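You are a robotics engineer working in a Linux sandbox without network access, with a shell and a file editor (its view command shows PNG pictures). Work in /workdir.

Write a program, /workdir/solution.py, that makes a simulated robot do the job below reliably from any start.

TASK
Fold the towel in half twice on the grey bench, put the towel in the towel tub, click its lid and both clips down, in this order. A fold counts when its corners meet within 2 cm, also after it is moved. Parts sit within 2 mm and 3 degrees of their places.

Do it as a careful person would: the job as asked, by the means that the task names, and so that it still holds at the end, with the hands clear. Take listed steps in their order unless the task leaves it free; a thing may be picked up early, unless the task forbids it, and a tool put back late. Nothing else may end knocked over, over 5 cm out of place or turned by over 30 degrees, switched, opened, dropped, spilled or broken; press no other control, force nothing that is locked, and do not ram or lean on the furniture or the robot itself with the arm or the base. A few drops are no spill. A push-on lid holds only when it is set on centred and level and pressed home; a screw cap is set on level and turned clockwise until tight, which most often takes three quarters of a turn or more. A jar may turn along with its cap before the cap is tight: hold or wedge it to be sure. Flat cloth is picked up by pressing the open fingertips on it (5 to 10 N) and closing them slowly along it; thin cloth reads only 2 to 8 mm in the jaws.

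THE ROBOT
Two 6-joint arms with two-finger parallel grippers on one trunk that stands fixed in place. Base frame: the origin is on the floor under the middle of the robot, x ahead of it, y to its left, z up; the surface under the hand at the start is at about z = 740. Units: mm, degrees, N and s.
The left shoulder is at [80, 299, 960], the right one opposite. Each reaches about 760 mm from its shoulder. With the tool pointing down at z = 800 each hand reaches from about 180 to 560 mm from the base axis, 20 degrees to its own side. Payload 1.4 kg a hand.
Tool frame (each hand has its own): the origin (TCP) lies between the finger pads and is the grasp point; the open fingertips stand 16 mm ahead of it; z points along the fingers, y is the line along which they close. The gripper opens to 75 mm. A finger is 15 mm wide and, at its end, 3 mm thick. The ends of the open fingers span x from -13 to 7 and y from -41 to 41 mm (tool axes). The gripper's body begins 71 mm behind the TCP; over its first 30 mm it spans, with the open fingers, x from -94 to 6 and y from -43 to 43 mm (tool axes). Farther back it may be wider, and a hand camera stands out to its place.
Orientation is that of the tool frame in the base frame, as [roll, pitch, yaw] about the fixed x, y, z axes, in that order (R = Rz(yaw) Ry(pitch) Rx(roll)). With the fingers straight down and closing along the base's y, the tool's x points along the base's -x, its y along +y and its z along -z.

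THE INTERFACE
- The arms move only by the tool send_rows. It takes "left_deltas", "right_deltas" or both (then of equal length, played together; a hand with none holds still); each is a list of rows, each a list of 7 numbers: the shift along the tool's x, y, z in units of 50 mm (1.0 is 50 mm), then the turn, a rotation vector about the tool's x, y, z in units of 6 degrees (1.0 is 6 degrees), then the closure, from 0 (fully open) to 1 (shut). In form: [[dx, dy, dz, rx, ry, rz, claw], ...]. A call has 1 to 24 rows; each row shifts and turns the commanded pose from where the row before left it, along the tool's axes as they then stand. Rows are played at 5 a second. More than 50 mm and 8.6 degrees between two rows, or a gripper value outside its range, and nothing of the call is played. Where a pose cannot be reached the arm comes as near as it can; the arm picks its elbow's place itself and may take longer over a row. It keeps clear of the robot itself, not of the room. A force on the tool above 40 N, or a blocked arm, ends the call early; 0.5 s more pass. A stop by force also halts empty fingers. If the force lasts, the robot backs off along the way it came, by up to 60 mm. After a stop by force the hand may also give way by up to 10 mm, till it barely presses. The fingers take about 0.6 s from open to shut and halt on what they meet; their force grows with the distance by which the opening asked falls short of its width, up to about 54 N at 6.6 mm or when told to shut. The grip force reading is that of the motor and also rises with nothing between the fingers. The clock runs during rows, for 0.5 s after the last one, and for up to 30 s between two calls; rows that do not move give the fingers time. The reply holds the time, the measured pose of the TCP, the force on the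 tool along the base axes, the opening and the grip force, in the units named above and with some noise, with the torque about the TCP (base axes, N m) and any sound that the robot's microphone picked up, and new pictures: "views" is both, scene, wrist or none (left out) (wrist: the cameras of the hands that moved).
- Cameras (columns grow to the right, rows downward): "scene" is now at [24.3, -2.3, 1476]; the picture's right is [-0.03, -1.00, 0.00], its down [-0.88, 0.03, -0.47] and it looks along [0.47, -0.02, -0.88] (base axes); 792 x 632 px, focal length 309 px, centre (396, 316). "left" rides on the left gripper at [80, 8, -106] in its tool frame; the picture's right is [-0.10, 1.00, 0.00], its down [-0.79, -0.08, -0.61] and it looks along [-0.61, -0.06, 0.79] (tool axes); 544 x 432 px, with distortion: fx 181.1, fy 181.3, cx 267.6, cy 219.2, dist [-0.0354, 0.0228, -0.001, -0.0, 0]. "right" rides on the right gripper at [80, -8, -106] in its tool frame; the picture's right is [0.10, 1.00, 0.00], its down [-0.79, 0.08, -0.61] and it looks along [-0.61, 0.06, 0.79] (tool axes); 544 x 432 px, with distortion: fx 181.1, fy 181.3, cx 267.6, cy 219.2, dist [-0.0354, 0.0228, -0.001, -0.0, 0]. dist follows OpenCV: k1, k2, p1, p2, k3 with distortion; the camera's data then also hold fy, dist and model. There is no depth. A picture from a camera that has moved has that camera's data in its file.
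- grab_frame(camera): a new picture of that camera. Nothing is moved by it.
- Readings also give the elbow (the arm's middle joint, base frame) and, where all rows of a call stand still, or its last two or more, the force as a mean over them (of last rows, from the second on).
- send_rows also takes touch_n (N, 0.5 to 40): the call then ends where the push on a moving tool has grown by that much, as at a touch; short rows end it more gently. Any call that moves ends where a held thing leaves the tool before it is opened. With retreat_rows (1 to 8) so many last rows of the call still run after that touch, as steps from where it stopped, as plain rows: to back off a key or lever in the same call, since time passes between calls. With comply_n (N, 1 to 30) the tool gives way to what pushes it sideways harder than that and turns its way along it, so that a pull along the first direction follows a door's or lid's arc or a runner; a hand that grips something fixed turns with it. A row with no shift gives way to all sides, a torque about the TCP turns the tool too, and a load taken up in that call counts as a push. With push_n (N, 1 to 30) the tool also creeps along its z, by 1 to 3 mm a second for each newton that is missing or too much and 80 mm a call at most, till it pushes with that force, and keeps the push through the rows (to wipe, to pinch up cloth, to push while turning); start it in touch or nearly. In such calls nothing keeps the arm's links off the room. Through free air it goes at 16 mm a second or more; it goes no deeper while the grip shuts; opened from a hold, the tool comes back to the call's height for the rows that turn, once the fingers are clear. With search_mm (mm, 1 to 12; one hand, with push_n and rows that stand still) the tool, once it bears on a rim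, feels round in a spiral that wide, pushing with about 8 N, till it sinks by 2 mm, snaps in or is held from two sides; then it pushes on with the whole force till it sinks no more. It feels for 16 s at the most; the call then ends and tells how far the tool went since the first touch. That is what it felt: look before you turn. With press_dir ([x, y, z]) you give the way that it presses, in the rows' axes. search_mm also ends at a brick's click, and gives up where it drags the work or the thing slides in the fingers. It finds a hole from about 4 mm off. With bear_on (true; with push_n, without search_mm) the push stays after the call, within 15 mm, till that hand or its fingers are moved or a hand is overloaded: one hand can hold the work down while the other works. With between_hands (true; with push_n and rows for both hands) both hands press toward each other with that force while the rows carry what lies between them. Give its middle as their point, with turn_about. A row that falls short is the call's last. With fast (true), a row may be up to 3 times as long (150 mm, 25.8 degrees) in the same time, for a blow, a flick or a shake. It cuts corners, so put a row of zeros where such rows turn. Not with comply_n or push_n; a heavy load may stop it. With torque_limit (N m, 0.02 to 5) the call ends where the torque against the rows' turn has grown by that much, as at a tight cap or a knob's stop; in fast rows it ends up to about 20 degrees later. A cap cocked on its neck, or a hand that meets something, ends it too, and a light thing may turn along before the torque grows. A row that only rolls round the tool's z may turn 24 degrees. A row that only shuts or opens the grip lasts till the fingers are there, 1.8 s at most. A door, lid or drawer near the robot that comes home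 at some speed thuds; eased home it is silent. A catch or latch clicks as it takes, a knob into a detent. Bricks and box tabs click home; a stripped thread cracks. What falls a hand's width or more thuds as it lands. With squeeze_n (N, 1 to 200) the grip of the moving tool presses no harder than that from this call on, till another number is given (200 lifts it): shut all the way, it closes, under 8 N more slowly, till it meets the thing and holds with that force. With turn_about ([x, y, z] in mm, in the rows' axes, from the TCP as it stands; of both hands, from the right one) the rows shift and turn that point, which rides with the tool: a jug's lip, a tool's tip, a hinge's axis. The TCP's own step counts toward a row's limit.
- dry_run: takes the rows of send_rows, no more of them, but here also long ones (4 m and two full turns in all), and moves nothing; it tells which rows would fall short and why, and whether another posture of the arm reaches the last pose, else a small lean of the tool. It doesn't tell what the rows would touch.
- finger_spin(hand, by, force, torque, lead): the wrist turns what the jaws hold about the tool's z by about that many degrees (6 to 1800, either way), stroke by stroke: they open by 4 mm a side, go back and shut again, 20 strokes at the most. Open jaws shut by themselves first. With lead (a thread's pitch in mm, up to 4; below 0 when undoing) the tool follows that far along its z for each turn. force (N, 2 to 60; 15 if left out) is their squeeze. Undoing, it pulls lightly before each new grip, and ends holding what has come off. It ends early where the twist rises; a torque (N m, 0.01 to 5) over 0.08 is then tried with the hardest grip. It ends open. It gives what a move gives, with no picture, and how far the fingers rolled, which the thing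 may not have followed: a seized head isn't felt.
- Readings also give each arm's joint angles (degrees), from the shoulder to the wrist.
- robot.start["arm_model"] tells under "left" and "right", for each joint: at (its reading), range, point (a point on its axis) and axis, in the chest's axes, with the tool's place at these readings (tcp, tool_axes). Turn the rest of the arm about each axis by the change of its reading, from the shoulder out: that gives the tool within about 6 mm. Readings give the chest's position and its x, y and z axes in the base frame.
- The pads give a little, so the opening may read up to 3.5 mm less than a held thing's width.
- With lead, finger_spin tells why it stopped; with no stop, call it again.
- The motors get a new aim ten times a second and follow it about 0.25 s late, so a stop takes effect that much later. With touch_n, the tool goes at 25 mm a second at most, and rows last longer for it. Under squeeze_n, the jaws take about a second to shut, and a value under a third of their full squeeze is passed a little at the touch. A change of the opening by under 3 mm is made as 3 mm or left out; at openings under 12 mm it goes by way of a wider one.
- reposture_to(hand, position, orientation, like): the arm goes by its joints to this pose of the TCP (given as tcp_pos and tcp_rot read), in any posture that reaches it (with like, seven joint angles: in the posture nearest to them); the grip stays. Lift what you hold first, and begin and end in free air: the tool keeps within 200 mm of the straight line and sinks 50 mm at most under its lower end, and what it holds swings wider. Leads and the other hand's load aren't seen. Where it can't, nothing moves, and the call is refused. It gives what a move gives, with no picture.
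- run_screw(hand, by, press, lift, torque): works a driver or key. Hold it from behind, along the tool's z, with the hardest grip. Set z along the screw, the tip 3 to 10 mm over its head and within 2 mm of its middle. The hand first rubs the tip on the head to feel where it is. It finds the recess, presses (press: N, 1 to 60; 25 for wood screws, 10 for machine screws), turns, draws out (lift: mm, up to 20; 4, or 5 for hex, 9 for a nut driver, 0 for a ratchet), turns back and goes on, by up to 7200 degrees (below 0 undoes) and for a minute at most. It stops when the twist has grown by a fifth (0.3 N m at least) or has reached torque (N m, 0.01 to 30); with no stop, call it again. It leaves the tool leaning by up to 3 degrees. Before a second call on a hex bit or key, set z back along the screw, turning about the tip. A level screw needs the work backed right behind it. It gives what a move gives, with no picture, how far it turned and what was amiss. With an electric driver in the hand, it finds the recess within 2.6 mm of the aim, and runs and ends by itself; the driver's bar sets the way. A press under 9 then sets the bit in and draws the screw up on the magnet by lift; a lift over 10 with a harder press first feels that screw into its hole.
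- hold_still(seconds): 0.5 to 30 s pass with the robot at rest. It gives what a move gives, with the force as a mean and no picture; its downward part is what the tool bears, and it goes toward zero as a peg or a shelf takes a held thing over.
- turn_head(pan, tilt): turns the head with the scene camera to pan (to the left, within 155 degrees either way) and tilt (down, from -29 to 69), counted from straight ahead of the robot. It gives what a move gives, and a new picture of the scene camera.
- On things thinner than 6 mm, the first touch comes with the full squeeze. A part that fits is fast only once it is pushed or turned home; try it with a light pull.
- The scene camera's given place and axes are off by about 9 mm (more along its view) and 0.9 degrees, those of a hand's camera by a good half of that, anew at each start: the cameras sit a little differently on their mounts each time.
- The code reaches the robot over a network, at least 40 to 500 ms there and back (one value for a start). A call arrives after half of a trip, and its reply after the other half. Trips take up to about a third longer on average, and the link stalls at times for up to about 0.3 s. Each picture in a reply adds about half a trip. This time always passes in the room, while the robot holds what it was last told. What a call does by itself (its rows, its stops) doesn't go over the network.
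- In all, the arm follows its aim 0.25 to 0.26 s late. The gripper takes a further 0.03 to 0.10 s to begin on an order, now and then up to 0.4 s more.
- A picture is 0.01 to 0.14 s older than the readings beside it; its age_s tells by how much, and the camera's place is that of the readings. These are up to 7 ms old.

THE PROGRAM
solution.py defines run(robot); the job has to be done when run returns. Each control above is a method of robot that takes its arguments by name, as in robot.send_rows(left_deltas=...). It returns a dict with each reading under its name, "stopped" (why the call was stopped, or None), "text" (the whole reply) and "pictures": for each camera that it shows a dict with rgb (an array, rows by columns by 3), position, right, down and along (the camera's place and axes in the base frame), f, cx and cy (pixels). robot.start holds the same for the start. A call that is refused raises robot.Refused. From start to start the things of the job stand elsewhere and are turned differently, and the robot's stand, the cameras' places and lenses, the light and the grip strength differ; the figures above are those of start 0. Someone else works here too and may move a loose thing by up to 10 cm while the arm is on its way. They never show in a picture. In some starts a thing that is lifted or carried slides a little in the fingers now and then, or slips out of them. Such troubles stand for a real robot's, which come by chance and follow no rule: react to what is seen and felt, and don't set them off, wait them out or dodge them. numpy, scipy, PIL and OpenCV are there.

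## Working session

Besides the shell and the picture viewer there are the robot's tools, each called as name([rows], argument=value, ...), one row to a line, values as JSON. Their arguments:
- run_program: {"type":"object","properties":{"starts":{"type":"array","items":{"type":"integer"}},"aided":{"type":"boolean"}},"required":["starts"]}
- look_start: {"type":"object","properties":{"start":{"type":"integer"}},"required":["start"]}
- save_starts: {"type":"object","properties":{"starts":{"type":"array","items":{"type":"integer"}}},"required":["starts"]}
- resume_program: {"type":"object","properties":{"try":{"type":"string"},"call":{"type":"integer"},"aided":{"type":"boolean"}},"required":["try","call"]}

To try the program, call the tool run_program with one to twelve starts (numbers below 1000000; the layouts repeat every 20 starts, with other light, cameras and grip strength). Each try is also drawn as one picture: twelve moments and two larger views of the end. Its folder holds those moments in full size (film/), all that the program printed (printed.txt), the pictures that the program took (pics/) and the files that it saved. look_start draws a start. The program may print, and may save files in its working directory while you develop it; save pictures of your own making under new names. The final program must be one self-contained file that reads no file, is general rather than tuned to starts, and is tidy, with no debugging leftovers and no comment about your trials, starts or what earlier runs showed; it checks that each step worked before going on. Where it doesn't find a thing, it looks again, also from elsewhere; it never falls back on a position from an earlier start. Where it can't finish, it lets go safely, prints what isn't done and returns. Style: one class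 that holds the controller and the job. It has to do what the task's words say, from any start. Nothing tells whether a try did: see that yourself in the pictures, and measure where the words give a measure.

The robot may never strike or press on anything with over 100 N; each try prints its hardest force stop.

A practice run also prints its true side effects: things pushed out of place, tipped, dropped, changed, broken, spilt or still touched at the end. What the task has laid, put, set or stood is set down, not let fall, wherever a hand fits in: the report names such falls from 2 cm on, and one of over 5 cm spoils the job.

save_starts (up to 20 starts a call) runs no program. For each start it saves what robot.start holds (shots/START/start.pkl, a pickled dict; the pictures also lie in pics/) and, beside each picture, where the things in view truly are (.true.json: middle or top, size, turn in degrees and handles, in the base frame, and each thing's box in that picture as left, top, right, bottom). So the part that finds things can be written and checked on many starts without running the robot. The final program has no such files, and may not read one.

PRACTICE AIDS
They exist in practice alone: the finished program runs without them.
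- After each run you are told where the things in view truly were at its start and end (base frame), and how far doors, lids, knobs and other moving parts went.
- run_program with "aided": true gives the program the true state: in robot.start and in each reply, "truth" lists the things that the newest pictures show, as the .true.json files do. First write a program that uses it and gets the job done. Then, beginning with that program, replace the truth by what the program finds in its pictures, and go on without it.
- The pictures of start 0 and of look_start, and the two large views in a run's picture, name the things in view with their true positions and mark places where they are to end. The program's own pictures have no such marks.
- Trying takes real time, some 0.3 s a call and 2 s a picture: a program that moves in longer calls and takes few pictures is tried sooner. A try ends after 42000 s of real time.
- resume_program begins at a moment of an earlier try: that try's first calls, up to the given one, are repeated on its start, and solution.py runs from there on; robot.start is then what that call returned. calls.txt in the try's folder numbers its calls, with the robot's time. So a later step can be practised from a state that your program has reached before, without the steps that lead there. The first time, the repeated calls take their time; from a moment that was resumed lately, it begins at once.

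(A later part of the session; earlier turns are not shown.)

```bash
cd /workdir/dev; cat core.py
```

```text
"""Fold the towel twice, put it in its tub, and close the tub's lid and both clips."""
import re

import cv2
import numpy as np
from scipy import ndimage
from scipy.linalg import block_diag
from scipy.spatial.transform import Rotation

HANDS = ("left", "right")
SIDE = {"left": 1, "right": -1}
X, Y, Z = np.eye(3)
DOWN = np.diag([-1.0, 1.0, -1.0])
NO_FORCE = np.zeros(3)

# The robot. Lengths are in mm, angles in degrees, forces in N.
JOINTS = [0, 1, 3, 4, 5, 6]
STIFFNESS = np.array([80, 80, 80, 10, 10, 10]) * 1000 * np.pi / 180
LEAST_BEND = (-180, -180, 34, -180, 10, -180)
TIP = 16.0
FULL_OPENING = 75.0
EMPTY = 0.8
NEAREST = 295.0
CAMERA_MOUNT = {"left": (79.53, 7.81, -105.61), "right": (79.56, -7.79, -106.62)}
# Edges of the left gripper that its camera sees: the jaw they ride on, and their ends (tool frame, open).
GRIPPER_EDGES = np.array([
    (-1, 6.4, -44.4, -10.8, 6.4, -62.2, -54.0), (-1, -8.0, -37.4, 12.0, -53.7, -39.9, -39.5),
    (-1, 6.2, -40.4, 12.9, 6.2, -43.7, -5.5), (-1, -1.9, -62.2, -62.0, -36.4, -62.4, -61.8),
    (1, 6.2, 43.0, -7.1, 6.0, 59.1, -45.8), (1, -4.9, 37.3, 15.6, -45.5, 39.3, -30.1),
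    (1, 6.1, 40.8, 11.7, 6.1, 44.4, -8.8), (1, 4.7, 61.7, -50.8, 4.2, 62.2, -64.6),
    (1, 6.9, 24.9, -64.0, 6.8, 6.5, -64.0), (0, -0.7, -17.9, -70.4, -0.9, 0.0, -70.4),
    (0, -22.7, -36.9, -85.7, -44.8, -36.9, -85.7), (0, -28.5, 36.8, -85.8, -70.0, 37.0, -85.6)])

# The things of the job.
BENCH = 740.0
BENCH_THICKNESS = 29.0
TOWEL = (295.0, 358.0)
LID_SIZE = (234.0, 218.0, 16.0)
LID_PROFILE = ((0, 2), (0, 10), (1, 12), (3, 13))
HANDLE_GRIP = 21.0
CLIP_PIVOT = (119.0, 10.0)
CLIP_END = (154.0, 35.0)
SEAT = 49.0
TUB_RIM = (223.0, 207.0, 11.5)
TUB_WALL = 3.0
TUB_HEIGHT = 58.0

# How the towel is handled.
TOWEL_REACH = 410.0
PINCH_INSET = 39.0
PINCH_OPENING = 39.0
PINCH_SKEW = 10.0  # makes up for the way the towel's halves shear apart as they hang
PINCH_FORCE = 8.0
PLEAT = 1.5
SLIDE_FORCE = 4.0
PACKET_LENGTH = 175.0
HEM_SQUEEZE = 8
LAYER_CREEP = 4.0  # the upper half is laid so much short, as it creeps out when the towel is laid in the tub
# By the number of layers: how far the hems overhang the bench, how far ahead of their middle they are gripped,
# and what the jaws may then read.
OVERHANG = {2: 19.0, 4: 22.0}
HEM_GRIP = {2: -10.0, 4: 17.0}
THICKNESS = {2: (2.4, 5.0), 4: (3.85, 7.5)}

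# What is estimated from the pictures, with how far each figure may be off before any is seen.
ARM_DOUBT = (1.0, 1.5, 2.0, 2.0, 1.5, 2.5, 0.5, 0.5, 0.5, 0.5)
DOUBTS = {"scene": (10, 10, 14, 1, 1, 1), "left": ARM_DOUBT, "right": ARM_DOUBT,
          "lid": (40, 40, 0.1, 0.05, 0.05, 8), "tub": (40, 40, 8)}
JOINT_PLAY = 0.2


def unit(v):
    v = np.asarray(v, float)
    return v / (np.linalg.norm(v, axis=-1, keepdims=True) + 1e-12)


def turned(vector):
    """The rotation matrix of a rotation vector in degrees."""
    return cv2.Rodrigues(np.radians(np.asarray(vector, float)))[0]


def turn_of(matrix):
    """The rotation vector, in degrees, of a rotation matrix."""
    return np.degrees(Rotation.from_matrix(matrix).as_rotvec())


def heading(v):
    return np.degrees(np.arctan2(v[1], v[0]))


def toward(angle):
    return np.array([np.cos(np.radians(angle)), np.sin(np.radians(angle)), 0.0])


def wrapped(angle, period):
    return (angle + period / 2) % period - period / 2


def facing(yaw=0.0, tilt=0.0, roll=0.0):
    """Fingers down, swung forward by tilt and to the left by roll, with the whole hand turned by yaw."""
    return turned(Z * yaw) @ turned(X * roll) @ turned(Y * -tilt) @ DOWN


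def over(point, height):
    return np.array([point[0], point[1], BENCH + height])


def rounded_rectangle(length, width, radius, per_side=24):
    """Points round a rounded rectangle, and their outward normals."""
    points, normals = [], []
    for k in range(4):
        a, b = (length, width) if k % 2 == 0 else (width, length)
        quarter = turned(Z * 90 * k)
        for t in np.linspace(-1, 1, per_side):
            points.append(quarter @ [a / 2, t * (b / 2 - radius), 0])
            normals.append(quarter @ X)
        for angle in (18, 36, 54, 72):
            points.append(quarter @ ([a / 2 - radius, b / 2 - radius, 0] + radius * toward(angle)))
            normals.append(quarter @ toward(angle))
    return np.array(points), np.array(normals)


def project(cam, points):
    local = (np.asarray(points, float) - cam["p"]) @ cam["R"]
    depth = np.maximum(local[..., 2], 1.0)
    x, y = local[..., 0] / depth, local[..., 1] / depth
    k1, k2, p1, p2, _ = cam["D"]
    r = x * x + y * y
    gain = 1 + k1 * r + k2 * r * r
    u = x * gain + 2 * p1 * x * y + p2 * (r + 2 * x * x)
    v = y * gain + p1 * (r + 2 * y * y) + 2 * p2 * x * y
    return np.stack([u, v], -1) * np.diag(cam["K"])[:2] + cam["K"][:2, 2]


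def on_plane(cam, pixels, z):
    """Where the rays through these pixels meet the level plane at z."""
    flat = cv2.undistortPointsIter(np.asarray(pixels, float).reshape(-1, 1, 2), cam["K"], cam["D"],
                                   None, None, (3, 30, 1e-6)).reshape(-1, 2)
    rays = np.c_[flat, np.ones(len(flat))] @ cam["R"].T
    return cam["p"] + rays * ((z - cam["p"][2]) / np.minimum(rays[:, 2], -0.01))[:, None]


def sample(image, pixels):
    if image.ndim == 3:
        return np.stack([sample(image[..., k], pixels) for k in range(3)], -1)
    return ndimage.map_coordinates(image, [pixels[..., 1], pixels[..., 0]], order=1, mode="nearest")


def in_picture(cam, pixels, margin=4):
    size = np.array(cam["image"].shape[1::-1])
    return ((pixels > margin) & (pixels < size - 1 - margin)).all(-1)


def white_balanced(rgb):
    """The picture with its grey parts made neutral and brought to a brightness of about 128."""
    image = rgb.astype(np.float32)
    some = image[::3, ::3].reshape(-1, 3)
    level = some.mean(1)
    grey = some[(level > 60) & (some.max(1) < 250) & (np.ptp(some, axis=1) < 0.25 * level)]
    if len(grey) < 100:
        return image
    cast = np.median(grey / grey.mean(1, keepdims=True), 0)
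    return image / cast * np.float32(128 / np.median(grey))


def tint(colours, name):
    """How much of the named colour each pixel has; over 1 where it plainly has it."""
    r, g, b = np.moveaxis(colours + 4, -1, 0)
    if name == "green":
        return np.minimum((g / r - 1) / 0.2, (g / b - 1) / 0.1)
    if name == "blue":
        return np.minimum(np.minimum((b / r - 1) / 0.4, (b / g - 1) / 0.2), (b - r) / 18)
    return np.minimum(np.minimum((g / b - 1) / 0.4, (g / r - 0.6) / 0.08), r / g)


def patches(view, colour):
    """The pixels round each sizeable patch of this colour, anticlockwise, the largest patch first."""
    mask = (tint(cv2.GaussianBlur(view["image"], (0, 0), 0.8), colour) > 1).astype(np.uint8)
    mask = cv2.morphologyEx(mask, cv2.MORPH_OPEN, np.ones((3, 3), np.uint8))
    found = sorted(cv2.findContours(mask, cv2.RETR_EXTERNAL, cv2.CHAIN_APPROX_NONE)[0], key=cv2.contourArea)[::-1]
    return [patch[:, 0] for patch in found if cv2.contourArea(patch) > max(150, cv2.contourArea(found[0]) / 12)]


def area(outline):
    return cv2.contourArea(np.float32(outline[:, :2]))


def extent(outline, origin, yaw, lane):
    """How far an outline reaches from the origin, backward and forward along yaw, within a lane this wide."""
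    local = (outline - origin) @ turned(Z * yaw)
    inside = local[np.abs(local[:, 1]) < lane / 2, 0]
    return (inside.min(), inside.max()) if len(inside) else (np.nan, np.nan)


def corners_of(outline, yaw):
    """The near right, far right, far left and near left corner of an outline, looking along yaw."""
    return outline[(outline @ np.transpose([toward(yaw + a) for a in (-135, -45, 45, 135)])).argmax(0)]


def box_round(outline):
    """The middle, the turn, and the two sizes of the smallest rectangle round an outline."""
    turn = wrapped(cv2.minAreaRect(np.float32(outline[:, :2]))[2], 90)
    local = outline @ turned(Z * turn)
    return turned(Z * turn) @ (local.min(0) + local.max(0)) / 2, turn, np.ptp(local, axis=0)[:2]


def peak(strength, offsets, border):
    """The offset of each row's highest value, between samples, and that value (0 where it is no peak)."""
    j = strength[:, border:-border].argmax(1) + border
    before, top, after = (strength[np.arange(len(j)), j + k] for k in (-1, 0, 1))
    shift = np.clip(0.5 * (before - after) / (before - 2 * top + after - 1e-9), -1, 1)
    return offsets[j] + shift * (offsets[1] - offsets[0]), top * (top >= np.maximum(before, after))


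def across(cam, points, tangents):
    """The pixels of points on an outline that runs anticlockwise, and its outward normals in the picture."""
    pixels = project(cam, points)
    along = unit(project(cam, points + tangents) - pixels)
    return pixels, along[:, ::-1] * [-1, 1]


def colour_edges(cam, pixels, normals, reach, colour):
    """Where, along each normal, the colour gives way to the grey of bench, wall or tub."""
    offsets = np.arange(-reach - 3, reach + 3.1, 0.5)
    strips = sample(cam["image"], pixels[:, None] + normals[:, None] * offsets[:, None])
    chroma = strips @ {"blue": (-1, 0, 1), "green": (-0.6, 1, -0.4), "yellow": (0.5, 0.5, -1)}[colour]
    offset, strength = peak(-ndimage.gaussian_filter1d(chroma, 1.6, axis=1, order=1), offsets, 6)
    found = pixels + normals * offset[:, None]
    inner, outer = sample(cam["image"], found - 3 * normals), sample(cam["image"], found + 3.5 * normals)
    grey = (np.ptp(outer, axis=1) < 0.2 * outer.mean(1)) & (outer.mean(1) > 60)
    return found, (strength > 0) & (tint(inner, colour) > 1) & grey & in_picture(cam, found)


def pale_rims(cam, pixels, normals, reach, widths):
    """Where, along each normal, a pale line of about this width in pixels stands out.

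    Close by, one of its edges will do, since it merges with a brightly lit floor or bench behind it."""
    offsets = np.arange(-reach - 2, reach + 2.1, 0.5)
    grey = cv2.GaussianBlur(cam["image"].min(2), (0, 0), 0.6)

    def shades(offsets):
        return [sample(grey, pixels[:, None] + normals[:, None] * (offsets + k * (widths[:, None] / 2 + 1.5))[..., None])
                for k in (-1, 0, 1)]

    before, middle, after = shades(offsets)
    line, strength = peak(ndimage.gaussian_filter1d(middle - np.maximum(before, after), 1, axis=1), offsets, 4)
    merged = np.maximum(before, after) > 0.9 * np.median(middle.max(1))
    edge, slope = peak(np.abs(ndimage.gaussian_filter1d(middle, 1, axis=1, order=1)) * merged, offsets, 2)
    before, _, after = shades(edge[:, None])
    found = pixels + normals * np.where(strength > 4, line, edge + np.sign(after - before)[:, 0] * (widths / 2 + 0.2))[:, None]
    return found, ((strength > 4) | (slope > 3) & (reach < 5)) & (sample(grey, found) > 90) & in_picture(cam, found)


def robust_step(misses, x, active, prior, information, tolerance):
    """One linearised, outlier-proof least-squares step; gives the new x, its information, and the misses."""
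    r = misses(x)
    slopes = np.zeros((len(r), len(x)))
    for k in active:
        slopes[:, k] = (misses(x + 1e-3 * (np.arange(len(x)) == k)) - r) / 1e-3
    step = np.zeros(len(x))
    for width in tolerance * np.array([8, 4, 2, 1.5, 1, 1, 1]):
        weighted = slopes.T / (1 + ((r + slopes @ step) / width) ** 2) ** 2
        total = weighted @ slopes + information
        step = -np.linalg.solve(total, weighted @ r + information @ (x - prior))
    return x + step, total, r + slopes @ step


class TowelPacker:
    """The controller and the job. Poses are those of the fingertips, where they truly are."""

    def __init__(self, robot):
        self.robot = robot
        self.reply = robot.start
        chest = np.array(robot.start["chest position"], float)
        self.arms = {}
        for hand in HANDS:
            model = robot.start["arm_model"][hand]
            axes = turned(turn_of(np.array(model["tool_axes"]).T))
            self.arms[hand] = dict(
                at=np.array(model["at"])[JOINTS], range=np.array(model["range"])[JOINTS],
                points=np.array(model["point"])[JOINTS] + chest, axes=unit(model["axis"])[JOINTS],
                tip=model["tcp"] + chest + TIP * axes[:, 2], R=axes)
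        ends = np.cumsum([len(d) for d in DOUBTS.values()])
        self.slots = {name: np.arange(end - len(DOUBTS[name]), end) for name, end in zip(DOUBTS, ends)}
        self.state = np.zeros(ends[-1])
        self.covariance = np.diag(np.concatenate(list(DOUBTS.values())) ** 2.0)
        self.mounts, self.sent, self.aim = {}, {}, {}
        self.heard = ""
        self.tracing = self.bench = self.homes = self.grip = self.held = None
        self.sides, self.layers = {}, 1
        self.hems = self.hem_tilt = self.drape = None
        for hand in HANDS:
            self.take_over(hand, robot.start[hand + "_opening"])

    # ---- Kinematics ----

    def forward(self, hand, q):
        """The fingertips' pose at these joint angles, with each joint's point and axis."""
        arm = self.arms[hand]
        R, shift, points, axes = np.eye(3), np.zeros(3), [], []
        for point, axis, angle in zip(arm["points"], arm["axes"], q - arm["at"]):
            points.append(R @ point + shift)
            axes.append(R @ axis)
            R = R @ turned(axis * angle)
            shift = points[-1] - R @ point
        return R @ arm["tip"] + shift, R @ arm["R"], np.array(points), np.array(axes)

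    def inverse(self, hand, p, R, q):
        """The joint angles near q that give this pose, and by how much they miss it; the hand's lean gives way first."""
        low, high = np.maximum(self.arms[hand]["range"][:, 0] + 3, LEAST_BEND), self.arms[hand]["range"][:, 1] - 3
        for _ in range(40):
            now, axes_now, points, axes = self.forward(hand, q)
            miss = np.r_[p - now, 70 * np.radians(turn_of(R @ axes_now.T))]
            slopes = np.vstack([np.cross(axes, now - points).T, 70 * axes.T])
            for _ in range(2):
                step = np.degrees(np.linalg.solve(slopes.T @ slopes + 9 * np.eye(6), slopes.T @ miss))
                slopes[:, ((q <= low) & (step < 0)) | ((q >= high) & (step > 0))] = 0
            if np.abs(step).max() < 0.005:
                break
            q = np.clip(q + step * min(1, 20 / np.abs(step).max()), low, high)
        return q, np.linalg.norm(miss)

    def read_pose(self, hand):
        R = Rotation.from_euler("xyz", self.reply[hand + "_tcp_rot"], degrees=True).as_matrix()
        return self.reply[hand + "_tcp_pos"] + TIP * R[:, 2], R

    def joints(self, hand):
        return self.inverse(hand, *self.read_pose(hand), np.array(self.reply[hand + "_joint angles"])[JOINTS])[0]

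    def joint_errors(self, hand, q, state):
        """True joint angles less the read ones: an offset each, and a sag under the arm's weight."""
        tip, R, points, axes = self.forward(hand, q)
        levers = -np.cross(axes, tip - R @ [40, 0, 120] - points)[1:5, 2] / [300, 300, 100, 100]
        figures = state[self.slots[hand]]
        return figures[:6] + np.r_[0, figures[6:] * levers, 0]

    def pose(self, hand):
        q = self.joints(hand)
        return self.forward(hand, q + self.joint_errors(hand, q, self.state))[:2]

    # ---- Motion ----

    def take_over(self, hand, opening, force=NO_FORCE):
        """Go on from where the hand is, as the robot does at the start and where a call is cut short."""
        p, R = self.pose(hand)
        self.aim[hand] = dict(p=p, R=R, opening=opening, force=force)
        self.sent[hand] = self.order(hand, self.aim[hand], self.joints(hand))[0] if force.any() else self.read_pose(hand)

    def order(self, hand, aim, q):
        """The pose to ask for so that the soft arm stands at the aim and pushes with the aim's force."""
        q, _ = self.inverse(hand, aim["p"], aim["R"], q)
        tip, _, points, axes = self.forward(hand, q)
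        wound = np.cross(axes, tip - points) @ aim["force"] / STIFFNESS
        return self.forward(hand, q - self.joint_errors(hand, q, self.state) + wound)[:2], q

    def move(self, step=30.0, turn=7.0, hold=0, squeeze=None, **paths):
        """Lead the named hands through their waypoints; what a waypoint leaves out stays.

        Gives False where a hand loses what it holds on the way, or presses too hard."""
        paths = {hand: path if isinstance(path, list) else [path] for hand, path in paths.items()}
        aims = [{hand: self.aim[hand] for hand in paths}]
        for k in range(max(map(len, paths.values()))):
            old = aims[-1]
            new = {hand: {**old[hand], **path[min(k, len(path) - 1)]} for hand, path in paths.items()}
            turns = {hand: turn_of(new[hand]["R"] @ old[hand]["R"].T) for hand in paths}
            count = int(np.ceil(max(max(np.linalg.norm(new[h]["p"] - old[h]["p"]) / step,
                                        np.linalg.norm(new[h]["force"] - old[h]["force"]) / 2.0,
                                        np.linalg.norm(turns[h]) / turn, 1) for h in paths) - 1e-6))
            for t in np.arange(1, count + 1) / count:
                aims.append({h: {key: turned(turns[h] * t) @ value if key == "R" else value + (new[h][key] - value) * t
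                                 for key, value in old[h].items()} for h in paths})
        aims = aims[1:] + aims[-1:] * hold
        while aims:
            played = self.play(aims[:24], dict(squeeze_n=squeeze) if squeeze else {})
            if "left the tool" in self.reply["text"]:
                if min(map(self.opening, paths)) < EMPTY:
                    return False
            elif self.reply["stopped"]:
                if any(aim["force"].any() for aim in aims[played - 1].values()):
                    return False
                raise RuntimeError(f"the arm was stopped: {self.reply['stopped']}")
            aims = aims[played:] or aims[-1:] * bool(self.reply["stopped"])
        return True

    def play(self, aims, options):
        """Send one call's worth of aims. Gives how many of them were played."""
        rows = {}
        for hand in aims[0]:
            q, rows[hand + "_deltas"] = self.joints(hand), []
            p, R = self.sent[hand]
            for aim in aims:
                (to_p, to_R), q = self.order(hand, aim[hand], q)
                shift, turn = R.T @ (to_p - TIP * to_R[:, 2] - p) + TIP * Z, turn_of(R.T @ to_R)
                part = 1 / max(1, np.linalg.norm(shift) / 49.5, np.linalg.norm(turn) / 8.5)
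                claw = np.clip(1 - aim[hand]["opening"] / FULL_OPENING, 0, 1)
                rows[hand + "_deltas"].append(np.r_[shift * part / 50, turn * part / 6, claw].tolist())
                tcp, R = p + R @ (shift * part - TIP * Z), R @ turned(turn * part)
                p = tcp + TIP * R[:, 2]
            self.sent[hand], self.aim[hand] = (p, R), aims[-1][hand]
        self.reply = self.robot.send_rows(**rows, **options)
        self.heard += " ".join(re.findall(r"heard.*", self.reply["text"]))
        cut = re.search(r"(?:stopped in|out of reach.*?) row (\d+)", self.reply["text"])
        played, stopped = max(1, int(cut[1])) if cut else len(aims), self.reply["stopped"]
        if stopped:
            self.sent = {hand: self.read_pose(hand) for hand in HANDS}
        if cut or stopped:
            for hand, aim in aims[played - 1].items():
                self.take_over(hand, self.aim[hand]["opening"], NO_FORCE if stopped else aim["force"])
        return played

    def opening(self, hand):
        return self.reply[hand + "_opening"]

    def reaches(self, hand, p, R):
        q, miss = self.inverse(hand, p, R, np.array([0, 30, 80, 60, 90, 0.0]))
        return miss < 0.5 and q[2] > 46 and abs(q[3]) < 78 and 15 < q[4] < 165 and abs(q[5]) < 110

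    def attitude(self, hand, points, yaw, tilt=0, roll=0):
        """The hand's axes, tilted as little more than asked as it takes to reach all these points."""
        for more in range(0, 60, 3):
            R = facing(yaw, tilt + more, roll)
            if all(self.reaches(hand, p, R) for p in points):
                return R
        raise RuntimeError(f"the {hand} hand cannot reach {np.round(points[0])}")

    def waypoint(self, hand, p, yaw, tilt=0, roll=0):
        return dict(p=p, R=self.attitude(hand, [p], yaw, tilt, roll), force=NO_FORCE)

    def travel(self, **goals):
        """Go to these waypoints over everything that stands on the bench, and come to rest.

        A hand that ends far off has lost count in a call that was cut short, and goes on from where it is."""
        paths = {}
        for hand, goal in goals.items():
            start = self.aim[hand]["p"]
            level = max(start[2], goal["p"][2], BENCH + min(130, np.linalg.norm(goal["p"] - start)))
            paths[hand] = [dict(p=np.r_[start[:2], min(level, BENCH + 130)] if start[2] < BENCH + 130 else start),
                           {**goal, "p": np.r_[goal["p"][:2], min(level, goal["p"][2] + 70)]}, goal]
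        self.move(45, 8, hold=2, **paths)
        for hand, goal in goals.items():
            if np.linalg.norm(self.read_pose(hand)[0] - self.sent[hand][0]) > 8:
                self.sent[hand] = self.read_pose(hand)
                self.move(hold=3, **{hand: goal})

    def park(self, *hands):
        self.travel(**{hand: dict(p=np.array([260, 560 * SIDE[hand], 980.0]), R=facing(50 * SIDE[hand])) for hand in hands})

    def release(self, *hands, opening=FULL_OPENING, lift=80):
        """Stop pressing, open the jaws, and rise."""
        self.move(25, hold=1, **{hand: [dict(force=NO_FORCE), dict(opening=opening), {}, dict(p=self.aim[hand]["p"] + Z * lift)]
                                 for hand in hands})

    # ---- Cameras ----

    def view(self, name, picture=None):
        """A picture of the named camera, a new one unless it is given, with what is needed to place it."""
        picture = picture or self.robot.grab_frame(camera=name)["pictures"][name]
        K = np.array([[picture["f"], 0, picture["cx"]], [0, picture.get("fy", picture["f"]), picture["cy"]], [0, 0, 1]])
        R = turned(turn_of(np.array([picture["right"], picture["down"], picture["along"]]).T))
        view = dict(name=name, K=K, D=np.array(picture.get("dist", [0] * 5), float), R=R,
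                    p=np.array(picture["position"], float), image=white_balanced(picture["rgb"]))
        if name in HANDS:
            view.update(q=self.joints(name), play=np.zeros(6))
            if name not in self.mounts:
                self.find_mount(view)
        return view

    def camera(self, view, state=None):
        """The view, placed where its camera truly was."""
        state = np.r_[self.state, view.get("play", np.zeros(6))] if state is None else state
        name = view["name"]
        if name == "scene":
            error = state[self.slots[name]]
            return {**view, "p": view["p"] + view["R"] @ error[:3], "R": view["R"] @ turned(error[3:])}
        p, R = self.forward(name, view["q"] + self.joint_errors(name, view["q"], state) + state[-6:])[:2]
        return {**view, "p": p + R @ self.mounts[name][0], "R": R @ self.mounts[name][1]}

    def find_mount(self, view):
        """Find how a hand's camera sits on it from the edges of the gripper in its picture."""
        hand = view["name"]
        R, p = self.read_pose(hand)[1].T @ view["R"], np.array(CAMERA_MOUNT[hand])
        jaws = GRIPPER_EDGES[:, :1] * Y * (self.reply[hand + "_opening"] - FULL_OPENING) / 2
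        mirror = (1, 1, 1) if hand == "left" else (1, -1, 1)
        first, last = (GRIPPER_EDGES[:, 1:4] + jaws) * mirror, (GRIPPER_EDGES[:, 4:] + jaws) * mirror
        points, tangents = np.linspace(first, last, 7).reshape(-1, 3), np.tile(unit(last - first), (7, 1))
        image = np.sqrt(view["image"] * 255)

        def placed(x):
            return {**view, "p": p + x[:3], "R": turned(x[3:]) @ R}

        normals = across(placed(np.zeros(6)), points, tangents)[1]
        down, right = np.gradient(cv2.GaussianBlur(image, (0, 0), 1.5), axis=(0, 1))
        shifts = np.stack(np.meshgrid(*[np.arange(-14.4, 14.5, 1.2)] * 3), -1).reshape(-1, 3)
        pixels = np.rint(project(placed(np.zeros(6)), points - shifts[:, None])).astype(int)
        u, v = np.moveaxis(np.clip(pixels, 0, np.array(image.shape[1::-1]) - 1), -1, 0)
        contrast = np.linalg.norm(right[v, u] * normals[:, :1] + down[v, u] * normals[:, 1:], axis=-1)
        x = np.r_[shifts[np.minimum(contrast, 15).sum(1).argmax()], 0, 0, 0]
        for reach in (4, 3, 2, 1.5):
            pixels, normals = across(placed(x), points, tangents)
            offsets = np.arange(-reach - 2, reach + 2.1, 0.5)
            strips = sample(image, pixels[:, None] + normals[:, None] * offsets[:, None])
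            slope = np.linalg.norm(ndimage.gaussian_filter1d(strips, 1.6, axis=1, order=1), axis=-1)
            offset, strength = peak(slope, offsets, 4)
            x = robust_step(lambda x: (((project(placed(x), points) - pixels) * normals).sum(1) - offset)[strength > 3] * 2,
                            x, range(6), 0, np.diag(np.array([4, 4, 4, 0.35, 0.35, 0.35]) ** -2.0), reach)[0]
        self.mounts[hand] = (placed(x)["p"] - TIP * Z, placed(x)["R"])

    def outlines(self, view, colour, height):
        """The outlines of the patches of this colour, laid on the plane so high over the bench."""
        return [on_plane(self.camera(view), patch, BENCH + height) for patch in patches(view, colour)]

    # ---- The estimate of cameras, arms and things ----

    def suppose(self, name, value, doubt=None):
        """Forget what was known of a thing, and start again from a rough place."""
        slot = self.slots[name]
        self.state[slot] = value
        self.covariance[slot, :] = self.covariance[:, slot] = 0
        self.covariance[slot, slot] = np.square(doubt or DOUBTS[name])

    def lid_pose(self, state=None):
        """The middle of the lid's underside, and its axes, of which x runs from clip to clip."""
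        x, y, height, roll, pitch, yaw = (self.state if state is None else state)[self.slots["lid"]]
        return over((x, y), height), turned((roll, pitch, 0)) @ turned(Z * yaw)

    def lid_edges(self, cam, state, reach):
        ring, outward = rounded_rectangle(*LID_SIZE)
        rings = np.array([ring - outward * inset + Z * height for inset, height in LID_PROFILE])
        p, R = self.lid_pose(state)
        normals = across(cam, rings[0] @ R.T + p, np.cross(Z, outward) @ R.T)[1]
        outermost = (project(cam, rings @ R.T + p) * normals).sum(2).argmax(0)
        local = rings[outermost, np.arange(len(ring))]

        def model(state):
            p, R = self.lid_pose(state)
            return local @ R.T + p

        return model, normals, *colour_edges(cam, project(cam, model(state)), normals, reach, "blue"), 1.0

    def tub_pose(self, state=None):
        """The middle of the tub's rim, and its axes, of which x runs from catch to catch."""
        x, y, yaw = (self.state if state is None else state)[self.slots["tub"]]
        return over((x, y), TUB_HEIGHT), turned(Z * yaw)

    def tub_edges(self, cam, state, reach):
        ring, outward = rounded_rectangle(*TUB_RIM)

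        def model(state, local=ring):
            p, R = self.tub_pose(state)
            return local @ R.T + p

        pixels, normals = across(cam, model(state), np.cross(Z, outward) @ self.tub_pose(state)[1].T)
        widths = np.abs(((project(cam, model(state, ring + TUB_WALL * outward)) - pixels) * normals).sum(1))
        return model, normals, *pale_rims(cam, pixels, normals, reach, widths), 1.0

    def towel_edges(self, cam, state, reach):
        view, traced, normals = self.tracing

        def model(state, pixels=traced):
            return on_plane(self.camera(view, state), pixels, BENCH + 1.5)

        pixels, normals = across(cam, model(state), model(state, traced + normals[:, ::-1] * [1, -1]) - model(state))
        return model, normals, *colour_edges(cam, pixels, normals, reach, "green"), 3.0

    def refine(self, view, things, reaches, enough=0.2):
        """Fit the things' outlines to a picture. Where enough of one fits, learn from it and give that share, else 0."""
        prior = np.r_[self.state, np.zeros(6)]
        information = block_diag(np.linalg.inv(self.covariance), np.eye(6) / JOINT_PLAY ** 2)
        active = np.concatenate([slot for name, slot in self.slots.items() if name in ("scene", view["name"], *things)]
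                                + [len(self.state) + np.arange(6)])
        state = prior
        for reach in reaches:
            cam, parts = self.camera(view, state), []
            for name in things:
                model, normals, found, good, roughness = getattr(self, name + "_edges")(cam, state, reach)
                points = model(state)
                per_mm = np.linalg.norm([((project(cam, points + axis) - project(cam, points)) * normals).sum(1)
                                         for axis in (X, Y, Z)], axis=0)
                parts.append((model, good, found[good], (normals / np.hypot(1.0, roughness * per_mm)[:, None])[good]))

            def misses(state):
                cam = self.camera(view, state)
                return np.concatenate([((project(cam, model(state)[good]) - found) * scaled).sum(1)
                                       for model, good, found, scaled in parts])

            state, total, rest = robust_step(misses, state, active, prior, information, max(reach / 4, 0.8))
        rests = np.split(rest, np.cumsum([part[1].sum() for part in parts]))
        share = max((np.abs(r) < 0.7).sum() / len(part[1]) for r, part in zip(rests, parts))
        if share < enough:
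            return 0
        self.state, view["play"] = state[:-6], state[-6:]
        self.covariance = np.linalg.inv(total)[:-6, :-6]
        return share
```

```bash
cd /workdir/dev; sed -n 1,330p job.py
```

```text
    # ---- Finding things ----

    def find_lid(self, view, height=0.0):
        outlines = self.outlines(view, "blue", height + 10)
        if not outlines or not 0.6 < area(outlines[0]) / (LID_SIZE[0] * LID_SIZE[1]) < 1.4:
            return False
        centre, _, yaw = cv2.minAreaRect(np.float32(outlines[0][:, :2]))
        cam, yellow = self.camera(view), tint(view["image"], "yellow").clip(0, 1)
        clips = np.array([(side * x, y, 0) for side in (-1, 1) for x in range(110, 155, 4) for y in (-20, 0, 20)])
        yaw = max((yaw, yaw + 90), key=lambda a: sample(
            yellow, project(cam, clips @ turned(Z * a).T + over(centre, height + 12))).sum())
        self.suppose("lid", (*centre, height, 0, 0, yaw))
        return self.refine(view, ("lid",), (4, 2, 2))

    def find_closed_lid(self, view):
        return self.find_lid(view, SEAT)

    def find_tub(self, view):
        """Find the white tub by its thin pale rim, with a darker wall below it."""
        cell, half = 2.5, 64
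        grey = cv2.GaussianBlur(view["image"].min(2), (0, 0), 0.6)
        palest = np.clip((grey / cv2.dilate(grey + 1, np.ones((11, 11))) - 0.8) / 0.12, 0, 1) * (grey > 90)
        thin = np.clip(grey - cv2.GaussianBlur(grey, (0, 0), 1.6), 0, 8) * palest
        grid = np.stack(np.broadcast_arrays(*np.ogrid[150:1000:cell, -450:750:cell], BENCH + TUB_HEIGHT), -1)
        rim, wall = project(self.camera(view), [grid, grid - Z * 20])
        darker = 1 - sample(grey, wall) / (sample(grey, rim) + 1)
        plan = np.float32(sample(thin, rim) * np.clip(0.5 + 10 * darker, 0, 1))
        best, place = 1.2, None
        for yaw in np.arange(-45, 135, 2.0):
            ring = (rounded_rectangle(*TUB_RIM)[0] @ turned(Z * yaw).T)[:, 1::-1] / cell + half
            shape = cv2.polylines(np.zeros((2 * half + 1,) * 2, np.uint8), [np.int32(ring * 16)], True, 255, 1, cv2.LINE_AA, 4)
            shape = shape.astype(np.float32) / float(shape.sum())
            _, score, _, (j, i) = cv2.minMaxLoc(cv2.filter2D(plan, -1, shape - cv2.GaussianBlur(shape, (0, 0), 3)))
            if score > best:
                best, place = score, np.r_[grid[i, j, :2], yaw]
        if place is None:
            return False
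        self.suppose("tub", place)
        return self.refine(view, ("tub",), (3, 2, 1.5), 0.45)

    def find_towel(self, view):
        """Keep the towel's outline in this picture, also as a landmark for the hands' cameras."""
        found = patches(view, "green")
        if not found:
            return False
        outline = ndimage.gaussian_filter1d(found[0].astype(float), 3, axis=0, mode="wrap")
        chosen = np.linspace(1, len(outline) - 2, 90).astype(int)
        normals = unit(outline[chosen + 1] - outline[chosen - 1])[:, ::-1] * [-1, 1]
        pixels, good = colour_edges(view, outline[chosen], normals, 2, "green")
        self.tracing = view, pixels[good], normals[good]
        return good.sum() > 10

    def look_for(self, *things):
        """Find these things with the head's camera, turning the head where one is not seen."""
        ahead = np.array(self.robot.start["head pan, tilt"], float)
        for k, turn in enumerate(((0, 0), (20, -8), (-20, -8), (0, 6), (0, -16))):
            if k:
                pan, tilt = np.clip(ahead + turn, (-150, 0), (150, 68)).tolist()
                self.reply = self.robot.turn_head(pan=pan, tilt=tilt)
            view = self.view("scene")
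            things = [name for name in things if not getattr(self, "find_" + name)(view)]
            if not things:
                return
        raise RuntimeError("cannot find the " + " or the ".join(things))

    def find_bench_end(self, view, near):
        """Find the bench's right end, to the right of a point on its top, as the line where the picture turns dark."""
        cam, offsets = self.camera(view), np.arange(-10, 180.0)
        shade = np.log(cv2.GaussianBlur(view["image"].min(2), (0, 0), 0.7) + 10)
        best, bench = 0.05, None
        for yaw in np.arange(-10, 10.1, 0.25):
            grid = near + np.linspace(-140, 140, 29)[:, None, None] * toward(yaw) + offsets[:, None] * toward(yaw - 90)
            drop = -ndimage.gaussian_filter1d(sample(shade, project(cam, grid)), 1.2, axis=1, order=1)
            (offset,), (strength,) = peak(np.sort(drop, 0)[:20].mean(0, keepdims=True), offsets, 3)
            if strength > best:
                beyond = max(0, (cam["p"] - near) @ toward(yaw - 90) - offset)
                side_face = beyond * BENCH_THICKNESS / (cam["p"][2] - BENCH)
                best, bench = strength, (near + toward(yaw - 90) * (offset - side_face), yaw)
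        self.bench = bench or self.bench
        return self.bench is not None

    def spot(self, x, inset, height=0.0):
        """The point so far ahead of the robot and so far in from the bench's right end."""
        end, yaw = self.bench
        return over(end + toward(yaw) * (x - end[0]) + toward(yaw + 90) * inset, height)

    def place_of(self, points):
        """The reverse of spot."""
        end, yaw = self.bench
        return (points - end) @ turned(Z * yaw) + X * end[0]

    def near_limit(self):
        """How near to the robot the fingertips may work; the bench reaches at least as near as the lid does."""
        return max(NEAREST, self.homes["lid"][0][0] - LID_SIZE[1] / 2)

    def lid_outline(self):
        """The places on the bench of the corners of the lid and of its open clips."""
        lid, R = self.lid_pose()
        corners = [(a * x, b * y, 0) for a in (-1, 1) for b in (-1, 1) for x, y in (CLIP_END, np.array(LID_SIZE[:2]) / 2)]
        return self.place_of(corners @ R.T + lid)

    def see_towel(self, view, height=2.0):
        """All of the towel's outline that a picture shows; the fingertips' place where it shows none."""
        return np.concatenate(self.outlines(view, "green", height) or [[over(view["p"], height)]])

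    def see_side(self, view, height=2.0):
        """The two corners of the towel on the camera's side of a hand, first the one toward the hand's y."""
        return corners_of(self.see_towel(view, height), heading(self.pose(view["name"])[1][:, 0]))[1:3]

    def survey(self):
        """Find everything, and learn how the cameras and the arms are off from seeing it three ways."""
        first_views = [self.view(hand, self.robot.start["pictures"][hand]) for hand in HANDS]
        self.park(*HANDS)
        self.look_for("lid", "tub", "towel")
        for view in first_views:
            self.refine(view, ("lid", "towel"), (40, 25, 15, 8, 4, 2), 0.1)
        self.homes = dict(lid=self.lid_pose(), tub=self.tub_pose())

    # ---- The towel ----

    def press(self, **points):
        """Press the open fingertips on the cloth at these points."""
        self.move(15, **{hand: [dict(force=NO_FORCE), dict(p=over(self.aim[hand]["p"], 13)), dict(p=p + Z * 12),
                                dict(p=p + Z * 5), dict(p=p), dict(force=-Z * PINCH_FORCE)] for hand, p in points.items()})

    def pinch(self, *hands):
        """Close the pressing fingertips in small steps, and from rest at the last, so that the cloth is not jerked."""
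        widest = self.aim[hands[0]]["opening"]
        steps = np.linspace(widest, 0, int(widest / 3.3), endpoint=False)[1:]
        self.move(**{hand: [dict(p=self.aim[hand]["p"] + Z * 0.6 * (1 - k % 2), opening=opening)
                            for k, opening in enumerate([*steps, steps[-1], steps[-1], 0])] for hand in hands})

    def pinch_place(self, hand):
        """Where on the towel's midline this hand pinches, and the midline's heading from there."""
        middle = self.sides[hand].mean(0)
        inward = heading(np.mean(list(self.sides.values()), (0, 1)) - middle)
        return over(middle + toward(inward) * PINCH_INSET, 1), inward

    def hover(self, **rolls):
        """Bring these hands over their sides of the towel, so rolled. Gives their views."""
        goals = {}
        for hand, roll in rolls.items():
            p, inward = self.pinch_place(hand)
            goals[hand] = dict(self.waypoint(hand, p + Z * 50, inward + PINCH_SKEW, 0, roll), opening=PINCH_OPENING)
        self.travel(**goals)
        return {hand: self.view(hand) for hand in rolls}

    def see_sides(self, **rolls):
        self.sides.update({hand: self.see_side(view) for hand, view in self.hover(**rolls).items()})

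    def approach_towel(self):
        """Bring the hands over the open towel, set their cameras by its outline, and find the bench's end."""
        for _ in range(3):
            corners = corners_of(self.see_towel(self.tracing[0]), 0)
            self.sides = {"right": corners[:2], "left": corners[2:]}
            if area(corners) > 0.75 * TOWEL[0] * TOWEL[1]:
                views = self.hover(left=0, right=0)
                if all(self.refine(view, ("towel",), (25, 15, 8, 4, 2), 0.15) for view in views.values()):
                    self.sides = {hand: self.see_side(view) for hand, view in views.items()}
                    if self.find_bench_end(views["right"], over(self.sides["right"].mean(0), 0)):
                        return
            self.park(*HANDS)
            self.look_for("towel")
        raise RuntimeError("the towel does not lie open near the bench's end")

    def slack(self, hand):
        """How much of the towel's side lies in wrinkles."""
        return TOWEL[0] - np.linalg.norm(np.subtract(*self.sides[hand]))

    def drag_towel(self, hand, p, shift):
        """Drag the open towel under the fingertips from p by this shift, while the other hand makes room."""
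        place, inward = self.pinch_place(hand)
        above = place + Z * 70
        R = self.attitude(hand, [above, p + Z * 70, p + shift + Z * 30], inward + 90 * SIDE[hand])
        paths = {other: dict(p=self.aim[other]["p"] + (-30, 140 * SIDE[other], 60)) for other in HANDS}
        paths[hand] = [dict(p=above, R=R, opening=FULL_OPENING), dict(p=p + Z * 70)]
        self.move(40, 8, hold=1, **paths)
        self.move(12, **{hand: [dict(p=p + Z * 10), dict(p=p), dict(force=-Z * 3), dict(force=unit(shift) * 2.5 - Z * 3),
                                dict(p=p + shift), dict(force=NO_FORCE), dict(p=p + shift + Z * 30)]})
        self.move(40, **{hand: dict(p=above)})

    def draw_near(self):
        """Drag the towel by its near hem where it lies too far off."""
        near, far = np.mean([self.sides["right"], self.sides["left"][::-1]], 0)
        p = over(near + unit(far - near) * 25, 1)
        stroke = min((near[0] + far[0]) / 2 - TOWEL_REACH, p[0] - self.near_limit())
        if stroke > 30:
            self.drag_towel("right", p - Y * 20, -X * stroke)
            self.sides = {hand: side - X * (stroke - 12) for hand, side in self.sides.items()}
            self.see_sides(left=0, right=0)

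    def can_drag(self, hand, p):
        """Whether the hand reaches this point on the bench, with the arm clear of the robot's trunk."""
        swing = heading(p - self.arms[hand]["points"][0])
        return p[0] > NEAREST - 5 and abs(swing) < 58 and self.reaches(hand, p + Z * 70, facing(0, 40))

    def smooth(self, side):
        """Draw the wrinkles out of one side of the towel by dragging its far or its near hem outward."""
        (middle, inward), slack = self.pinch_place(side), self.slack(side)
        ahead, middle = toward(inward + 90 * SIDE[side]), middle + toward(inward) * 70
        for hand in sorted(HANDS, key=lambda hand: hand != side):
            for outward in (ahead, -ahead) if middle[0] < TOWEL_REACH + 20 else (-ahead, ahead):
                p, shift = middle + outward * ((TOWEL[0] - slack) / 2 - 25), outward * min(slack + 18, 50)
                if self.can_drag(hand, p + shift):
                    self.drag_towel(hand, p, shift)
                    self.sides[side] += outward * 20
                    return
        raise RuntimeError(f"cannot reach the hems to smooth the towel's {side} side")

    def see_pinch(self, hand):
        """How long the towel is where the fingertips stand, how far along the hand's y its middle lies from them,
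        and how deep a notch its side has there."""
        tip, view = self.pose(hand)[0], self.view(hand)
        height = tip[2] - BENCH - 1
        corners, outline = self.see_side(view, height), self.see_towel(view, height)
        along = heading(corners[0] - corners[1])
        back, forth = extent(outline, tip, along, 12)
        margin = np.fmin.reduce([extent(outline, tip + toward(along) * k, along + 90, 4)[1] for k in range(-20, 21, 2)])
        return forth - back, (back + forth) / 2, (corners.mean(0) - tip) @ toward(along + 90) - margin

    def press_midline(self, *hands):
        """Press the fingertips on the towel's midline, and set them down anew where they are seen to be off it.

        Gives how long the towel is there."""
        points, seen = {hand: self.pinch_place(hand)[0] for hand in hands}, {}
        for _ in range(4):
            if points:
                self.press(**points)
                seen.update({hand: self.see_pinch(hand) for hand in points})
                points = {hand: over(p + self.aim[hand]["R"][:, 1] * np.clip(seen[hand][1], -20, 20), 1)
                          for hand, p in points.items() if abs(seen[hand][1]) > 1.2 and abs(seen[hand][0] - TOWEL[0]) < 35}
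        return {hand: length for hand, (length, _, _) in seen.items()}

    def pinch_midline(self):
        """Pinch up the towel half way along its left and its right side, in pleats that run straight to the hem.

        A hand that gathers too much of one half has dragged it with the lower fingertip: it is rolled the other way."""
        rolls, free = dict(left=-0.6, right=0.0), list(HANDS)
        for attempt in range(8):
            for _ in range(3):
                side = max(free, key=self.slack)
                if self.slack(side) > 9:
                    for hand in set(HANDS) - set(free):
                        self.release(hand, opening=55, lift=50)
                        free.append(hand)
                    self.smooth(side)
                    self.see_sides(**rolls)
            lengths = self.press_midline(*free)
            self.pinch(*free)
            for hand, before in lengths.items():
                length, off, notch = self.see_pinch(hand)
                if abs(off) > 7:
                    rolls[hand] = rolls[hand] / 2 - 1.5 * np.sign(off)
                elif self.opening(hand) > PLEAT and before - length < PINCH_OPENING + 4 and abs(off) + notch / 7 < 5 + attempt / 4:
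                    free.remove(hand)
            if not free:
                return
            self.release(*free, opening=55, lift=50)
            self.see_sides(**{hand: rolls[hand] for hand in free})
        raise RuntimeError("cannot pinch up the middle of the towel")

    def first_fold(self):
        """Lift the towel by its midline, so that its halves hang together, and lay it down as a strip."""
        self.approach_towel()
        self.draw_near()
        self.pinch_midline()
        tips = {hand: self.place_of(self.pose(hand)[0]) for hand in HANDS}
        insets = {"right": PINCH_INSET + 4 - OVERHANG[2]}
        insets["left"] = insets["right"] + np.linalg.norm(tips["left"] - tips["right"])
        start = self.near_limit()

        def at(hand, x, height, inset=None):
            p = self.spot(x, insets[hand] if inset is None else inset, height)
            return self.waypoint(hand, p, self.bench[1] - 90 * SIDE[hand])

        self.move(20, hold=1, **{hand: [dict(force=NO_FORCE), at(hand, x, 90, inset), at(hand, x - 25, 150, inset),
                                        at(hand, start, 155)] for hand, (x, inset, _) in tips.items()})
        self.move(14, **{hand: [at(hand, start + x, height) for x, height in ((15, 133), (65, 108), (163, 10), (173, 8))]
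                         for hand in HANDS})
        self.move(15, hold=1, **{hand: [dict(opening=30), {}, at(hand, start + 203, 14), at(hand, start + 203, 60)]
                                 for hand in HANDS})
        self.layers, self.hems = 2, (np.array([start + 110, -OVERHANG[2], 0]), 0)
        self.park("left")
        self.see_folded()

    def see_folded(self):
        """Check the folded towel's size, and keep the place and turn of its hems. Gives the place of its middle."""
        hems, expected = self.hems
        x, inset, _ = hems + toward(expected + 90) * 50
        self.travel(right=dict(self.waypoint("right", self.spot(x + 25, inset, 110), self.bench[1]), opening=FULL_OPENING))
        middle, turn, size = box_round(self.place_of(self.see_towel(self.view("right"), 1.5 * self.layers)))
        turn = expected + 45 + wrapped(turn + 90 * (size[0] > size[1]) - expected - 45, 180)
        width, length = sorted(size)
        stagger = 0 if self.layers == 2 else length - PACKET_LENGTH
        self.hems = middle + toward(turn + 90) * (stagger - length / 2), turn
        droops = self.hems[0][1] < -10
        if abs(width - TOWEL[0] / 2) > 28 or not (0.6 if droops else 0.84) < length * self.layers / 2 / TOWEL[1] < 1.16:
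            raise RuntimeError("the corners of the towel do not meet")
        return middle

    def slide_folded(self, start, end, first_yaw, last_yaw):
        """Slide the folded towel under the fingertips from one place to another, while the hand turns."""
        start, end = (self.spot(*place[:2], 1.5 * self.layers) for place in (start, end))
        way = [dict(p=p, R=facing(self.bench[1] + yaw)) for p, yaw in zip(np.linspace(start, end, 3), np.linspace(first_yaw, last_yaw, 3))]
        drag = unit(end - start) * SLIDE_FORCE / 2 / (1 + abs(last_yaw - first_yaw) / 45)
        self.move(20, 8, right=[dict(way[0], p=start + Z * 50), dict(p=start + Z * 15)])
        self.move(8, right=[way[0], dict(force=-Z * SLIDE_FORCE), dict(force=drag - Z * SLIDE_FORCE), *way[1:], {},
                            dict(force=NO_FORCE), dict(p=end + Z * 24)])

    def slide_to_edge(self, overhang):
        """Slide the folded towel until its hems, on average, stand out so far over the bench's end, and square to it."""
        for _ in range(3):
            hems, turn = self.hems
            if -5 < hems[1] + overhang < 3 and abs(turn) < 4:
                return
            behind = max(overhang, -hems[1]) + FULL_OPENING / 2 + 16
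            self.slide_folded(hems + toward(turn + 90) * behind - X * 5, (hems[0] - 5, behind - overhang + 1), turn, 0)
            self.see_folded()

    def hem_way(self, *places, turn=0.0):
        """Waypoints for the hand that holds the hems, from places on the bench with a height and a roll each."""
        return [self.waypoint("right", self.spot(x, inset, height), self.bench[1] + turn, self.hem_tilt, roll)
                for x, inset, height, roll in places]

    def take_hems(self):
        """Grip all layers by their faces where they overhang the bench, and lift them a little.

        Gives how far ahead the hand is, and where it holds, from the middle of the hems."""
```

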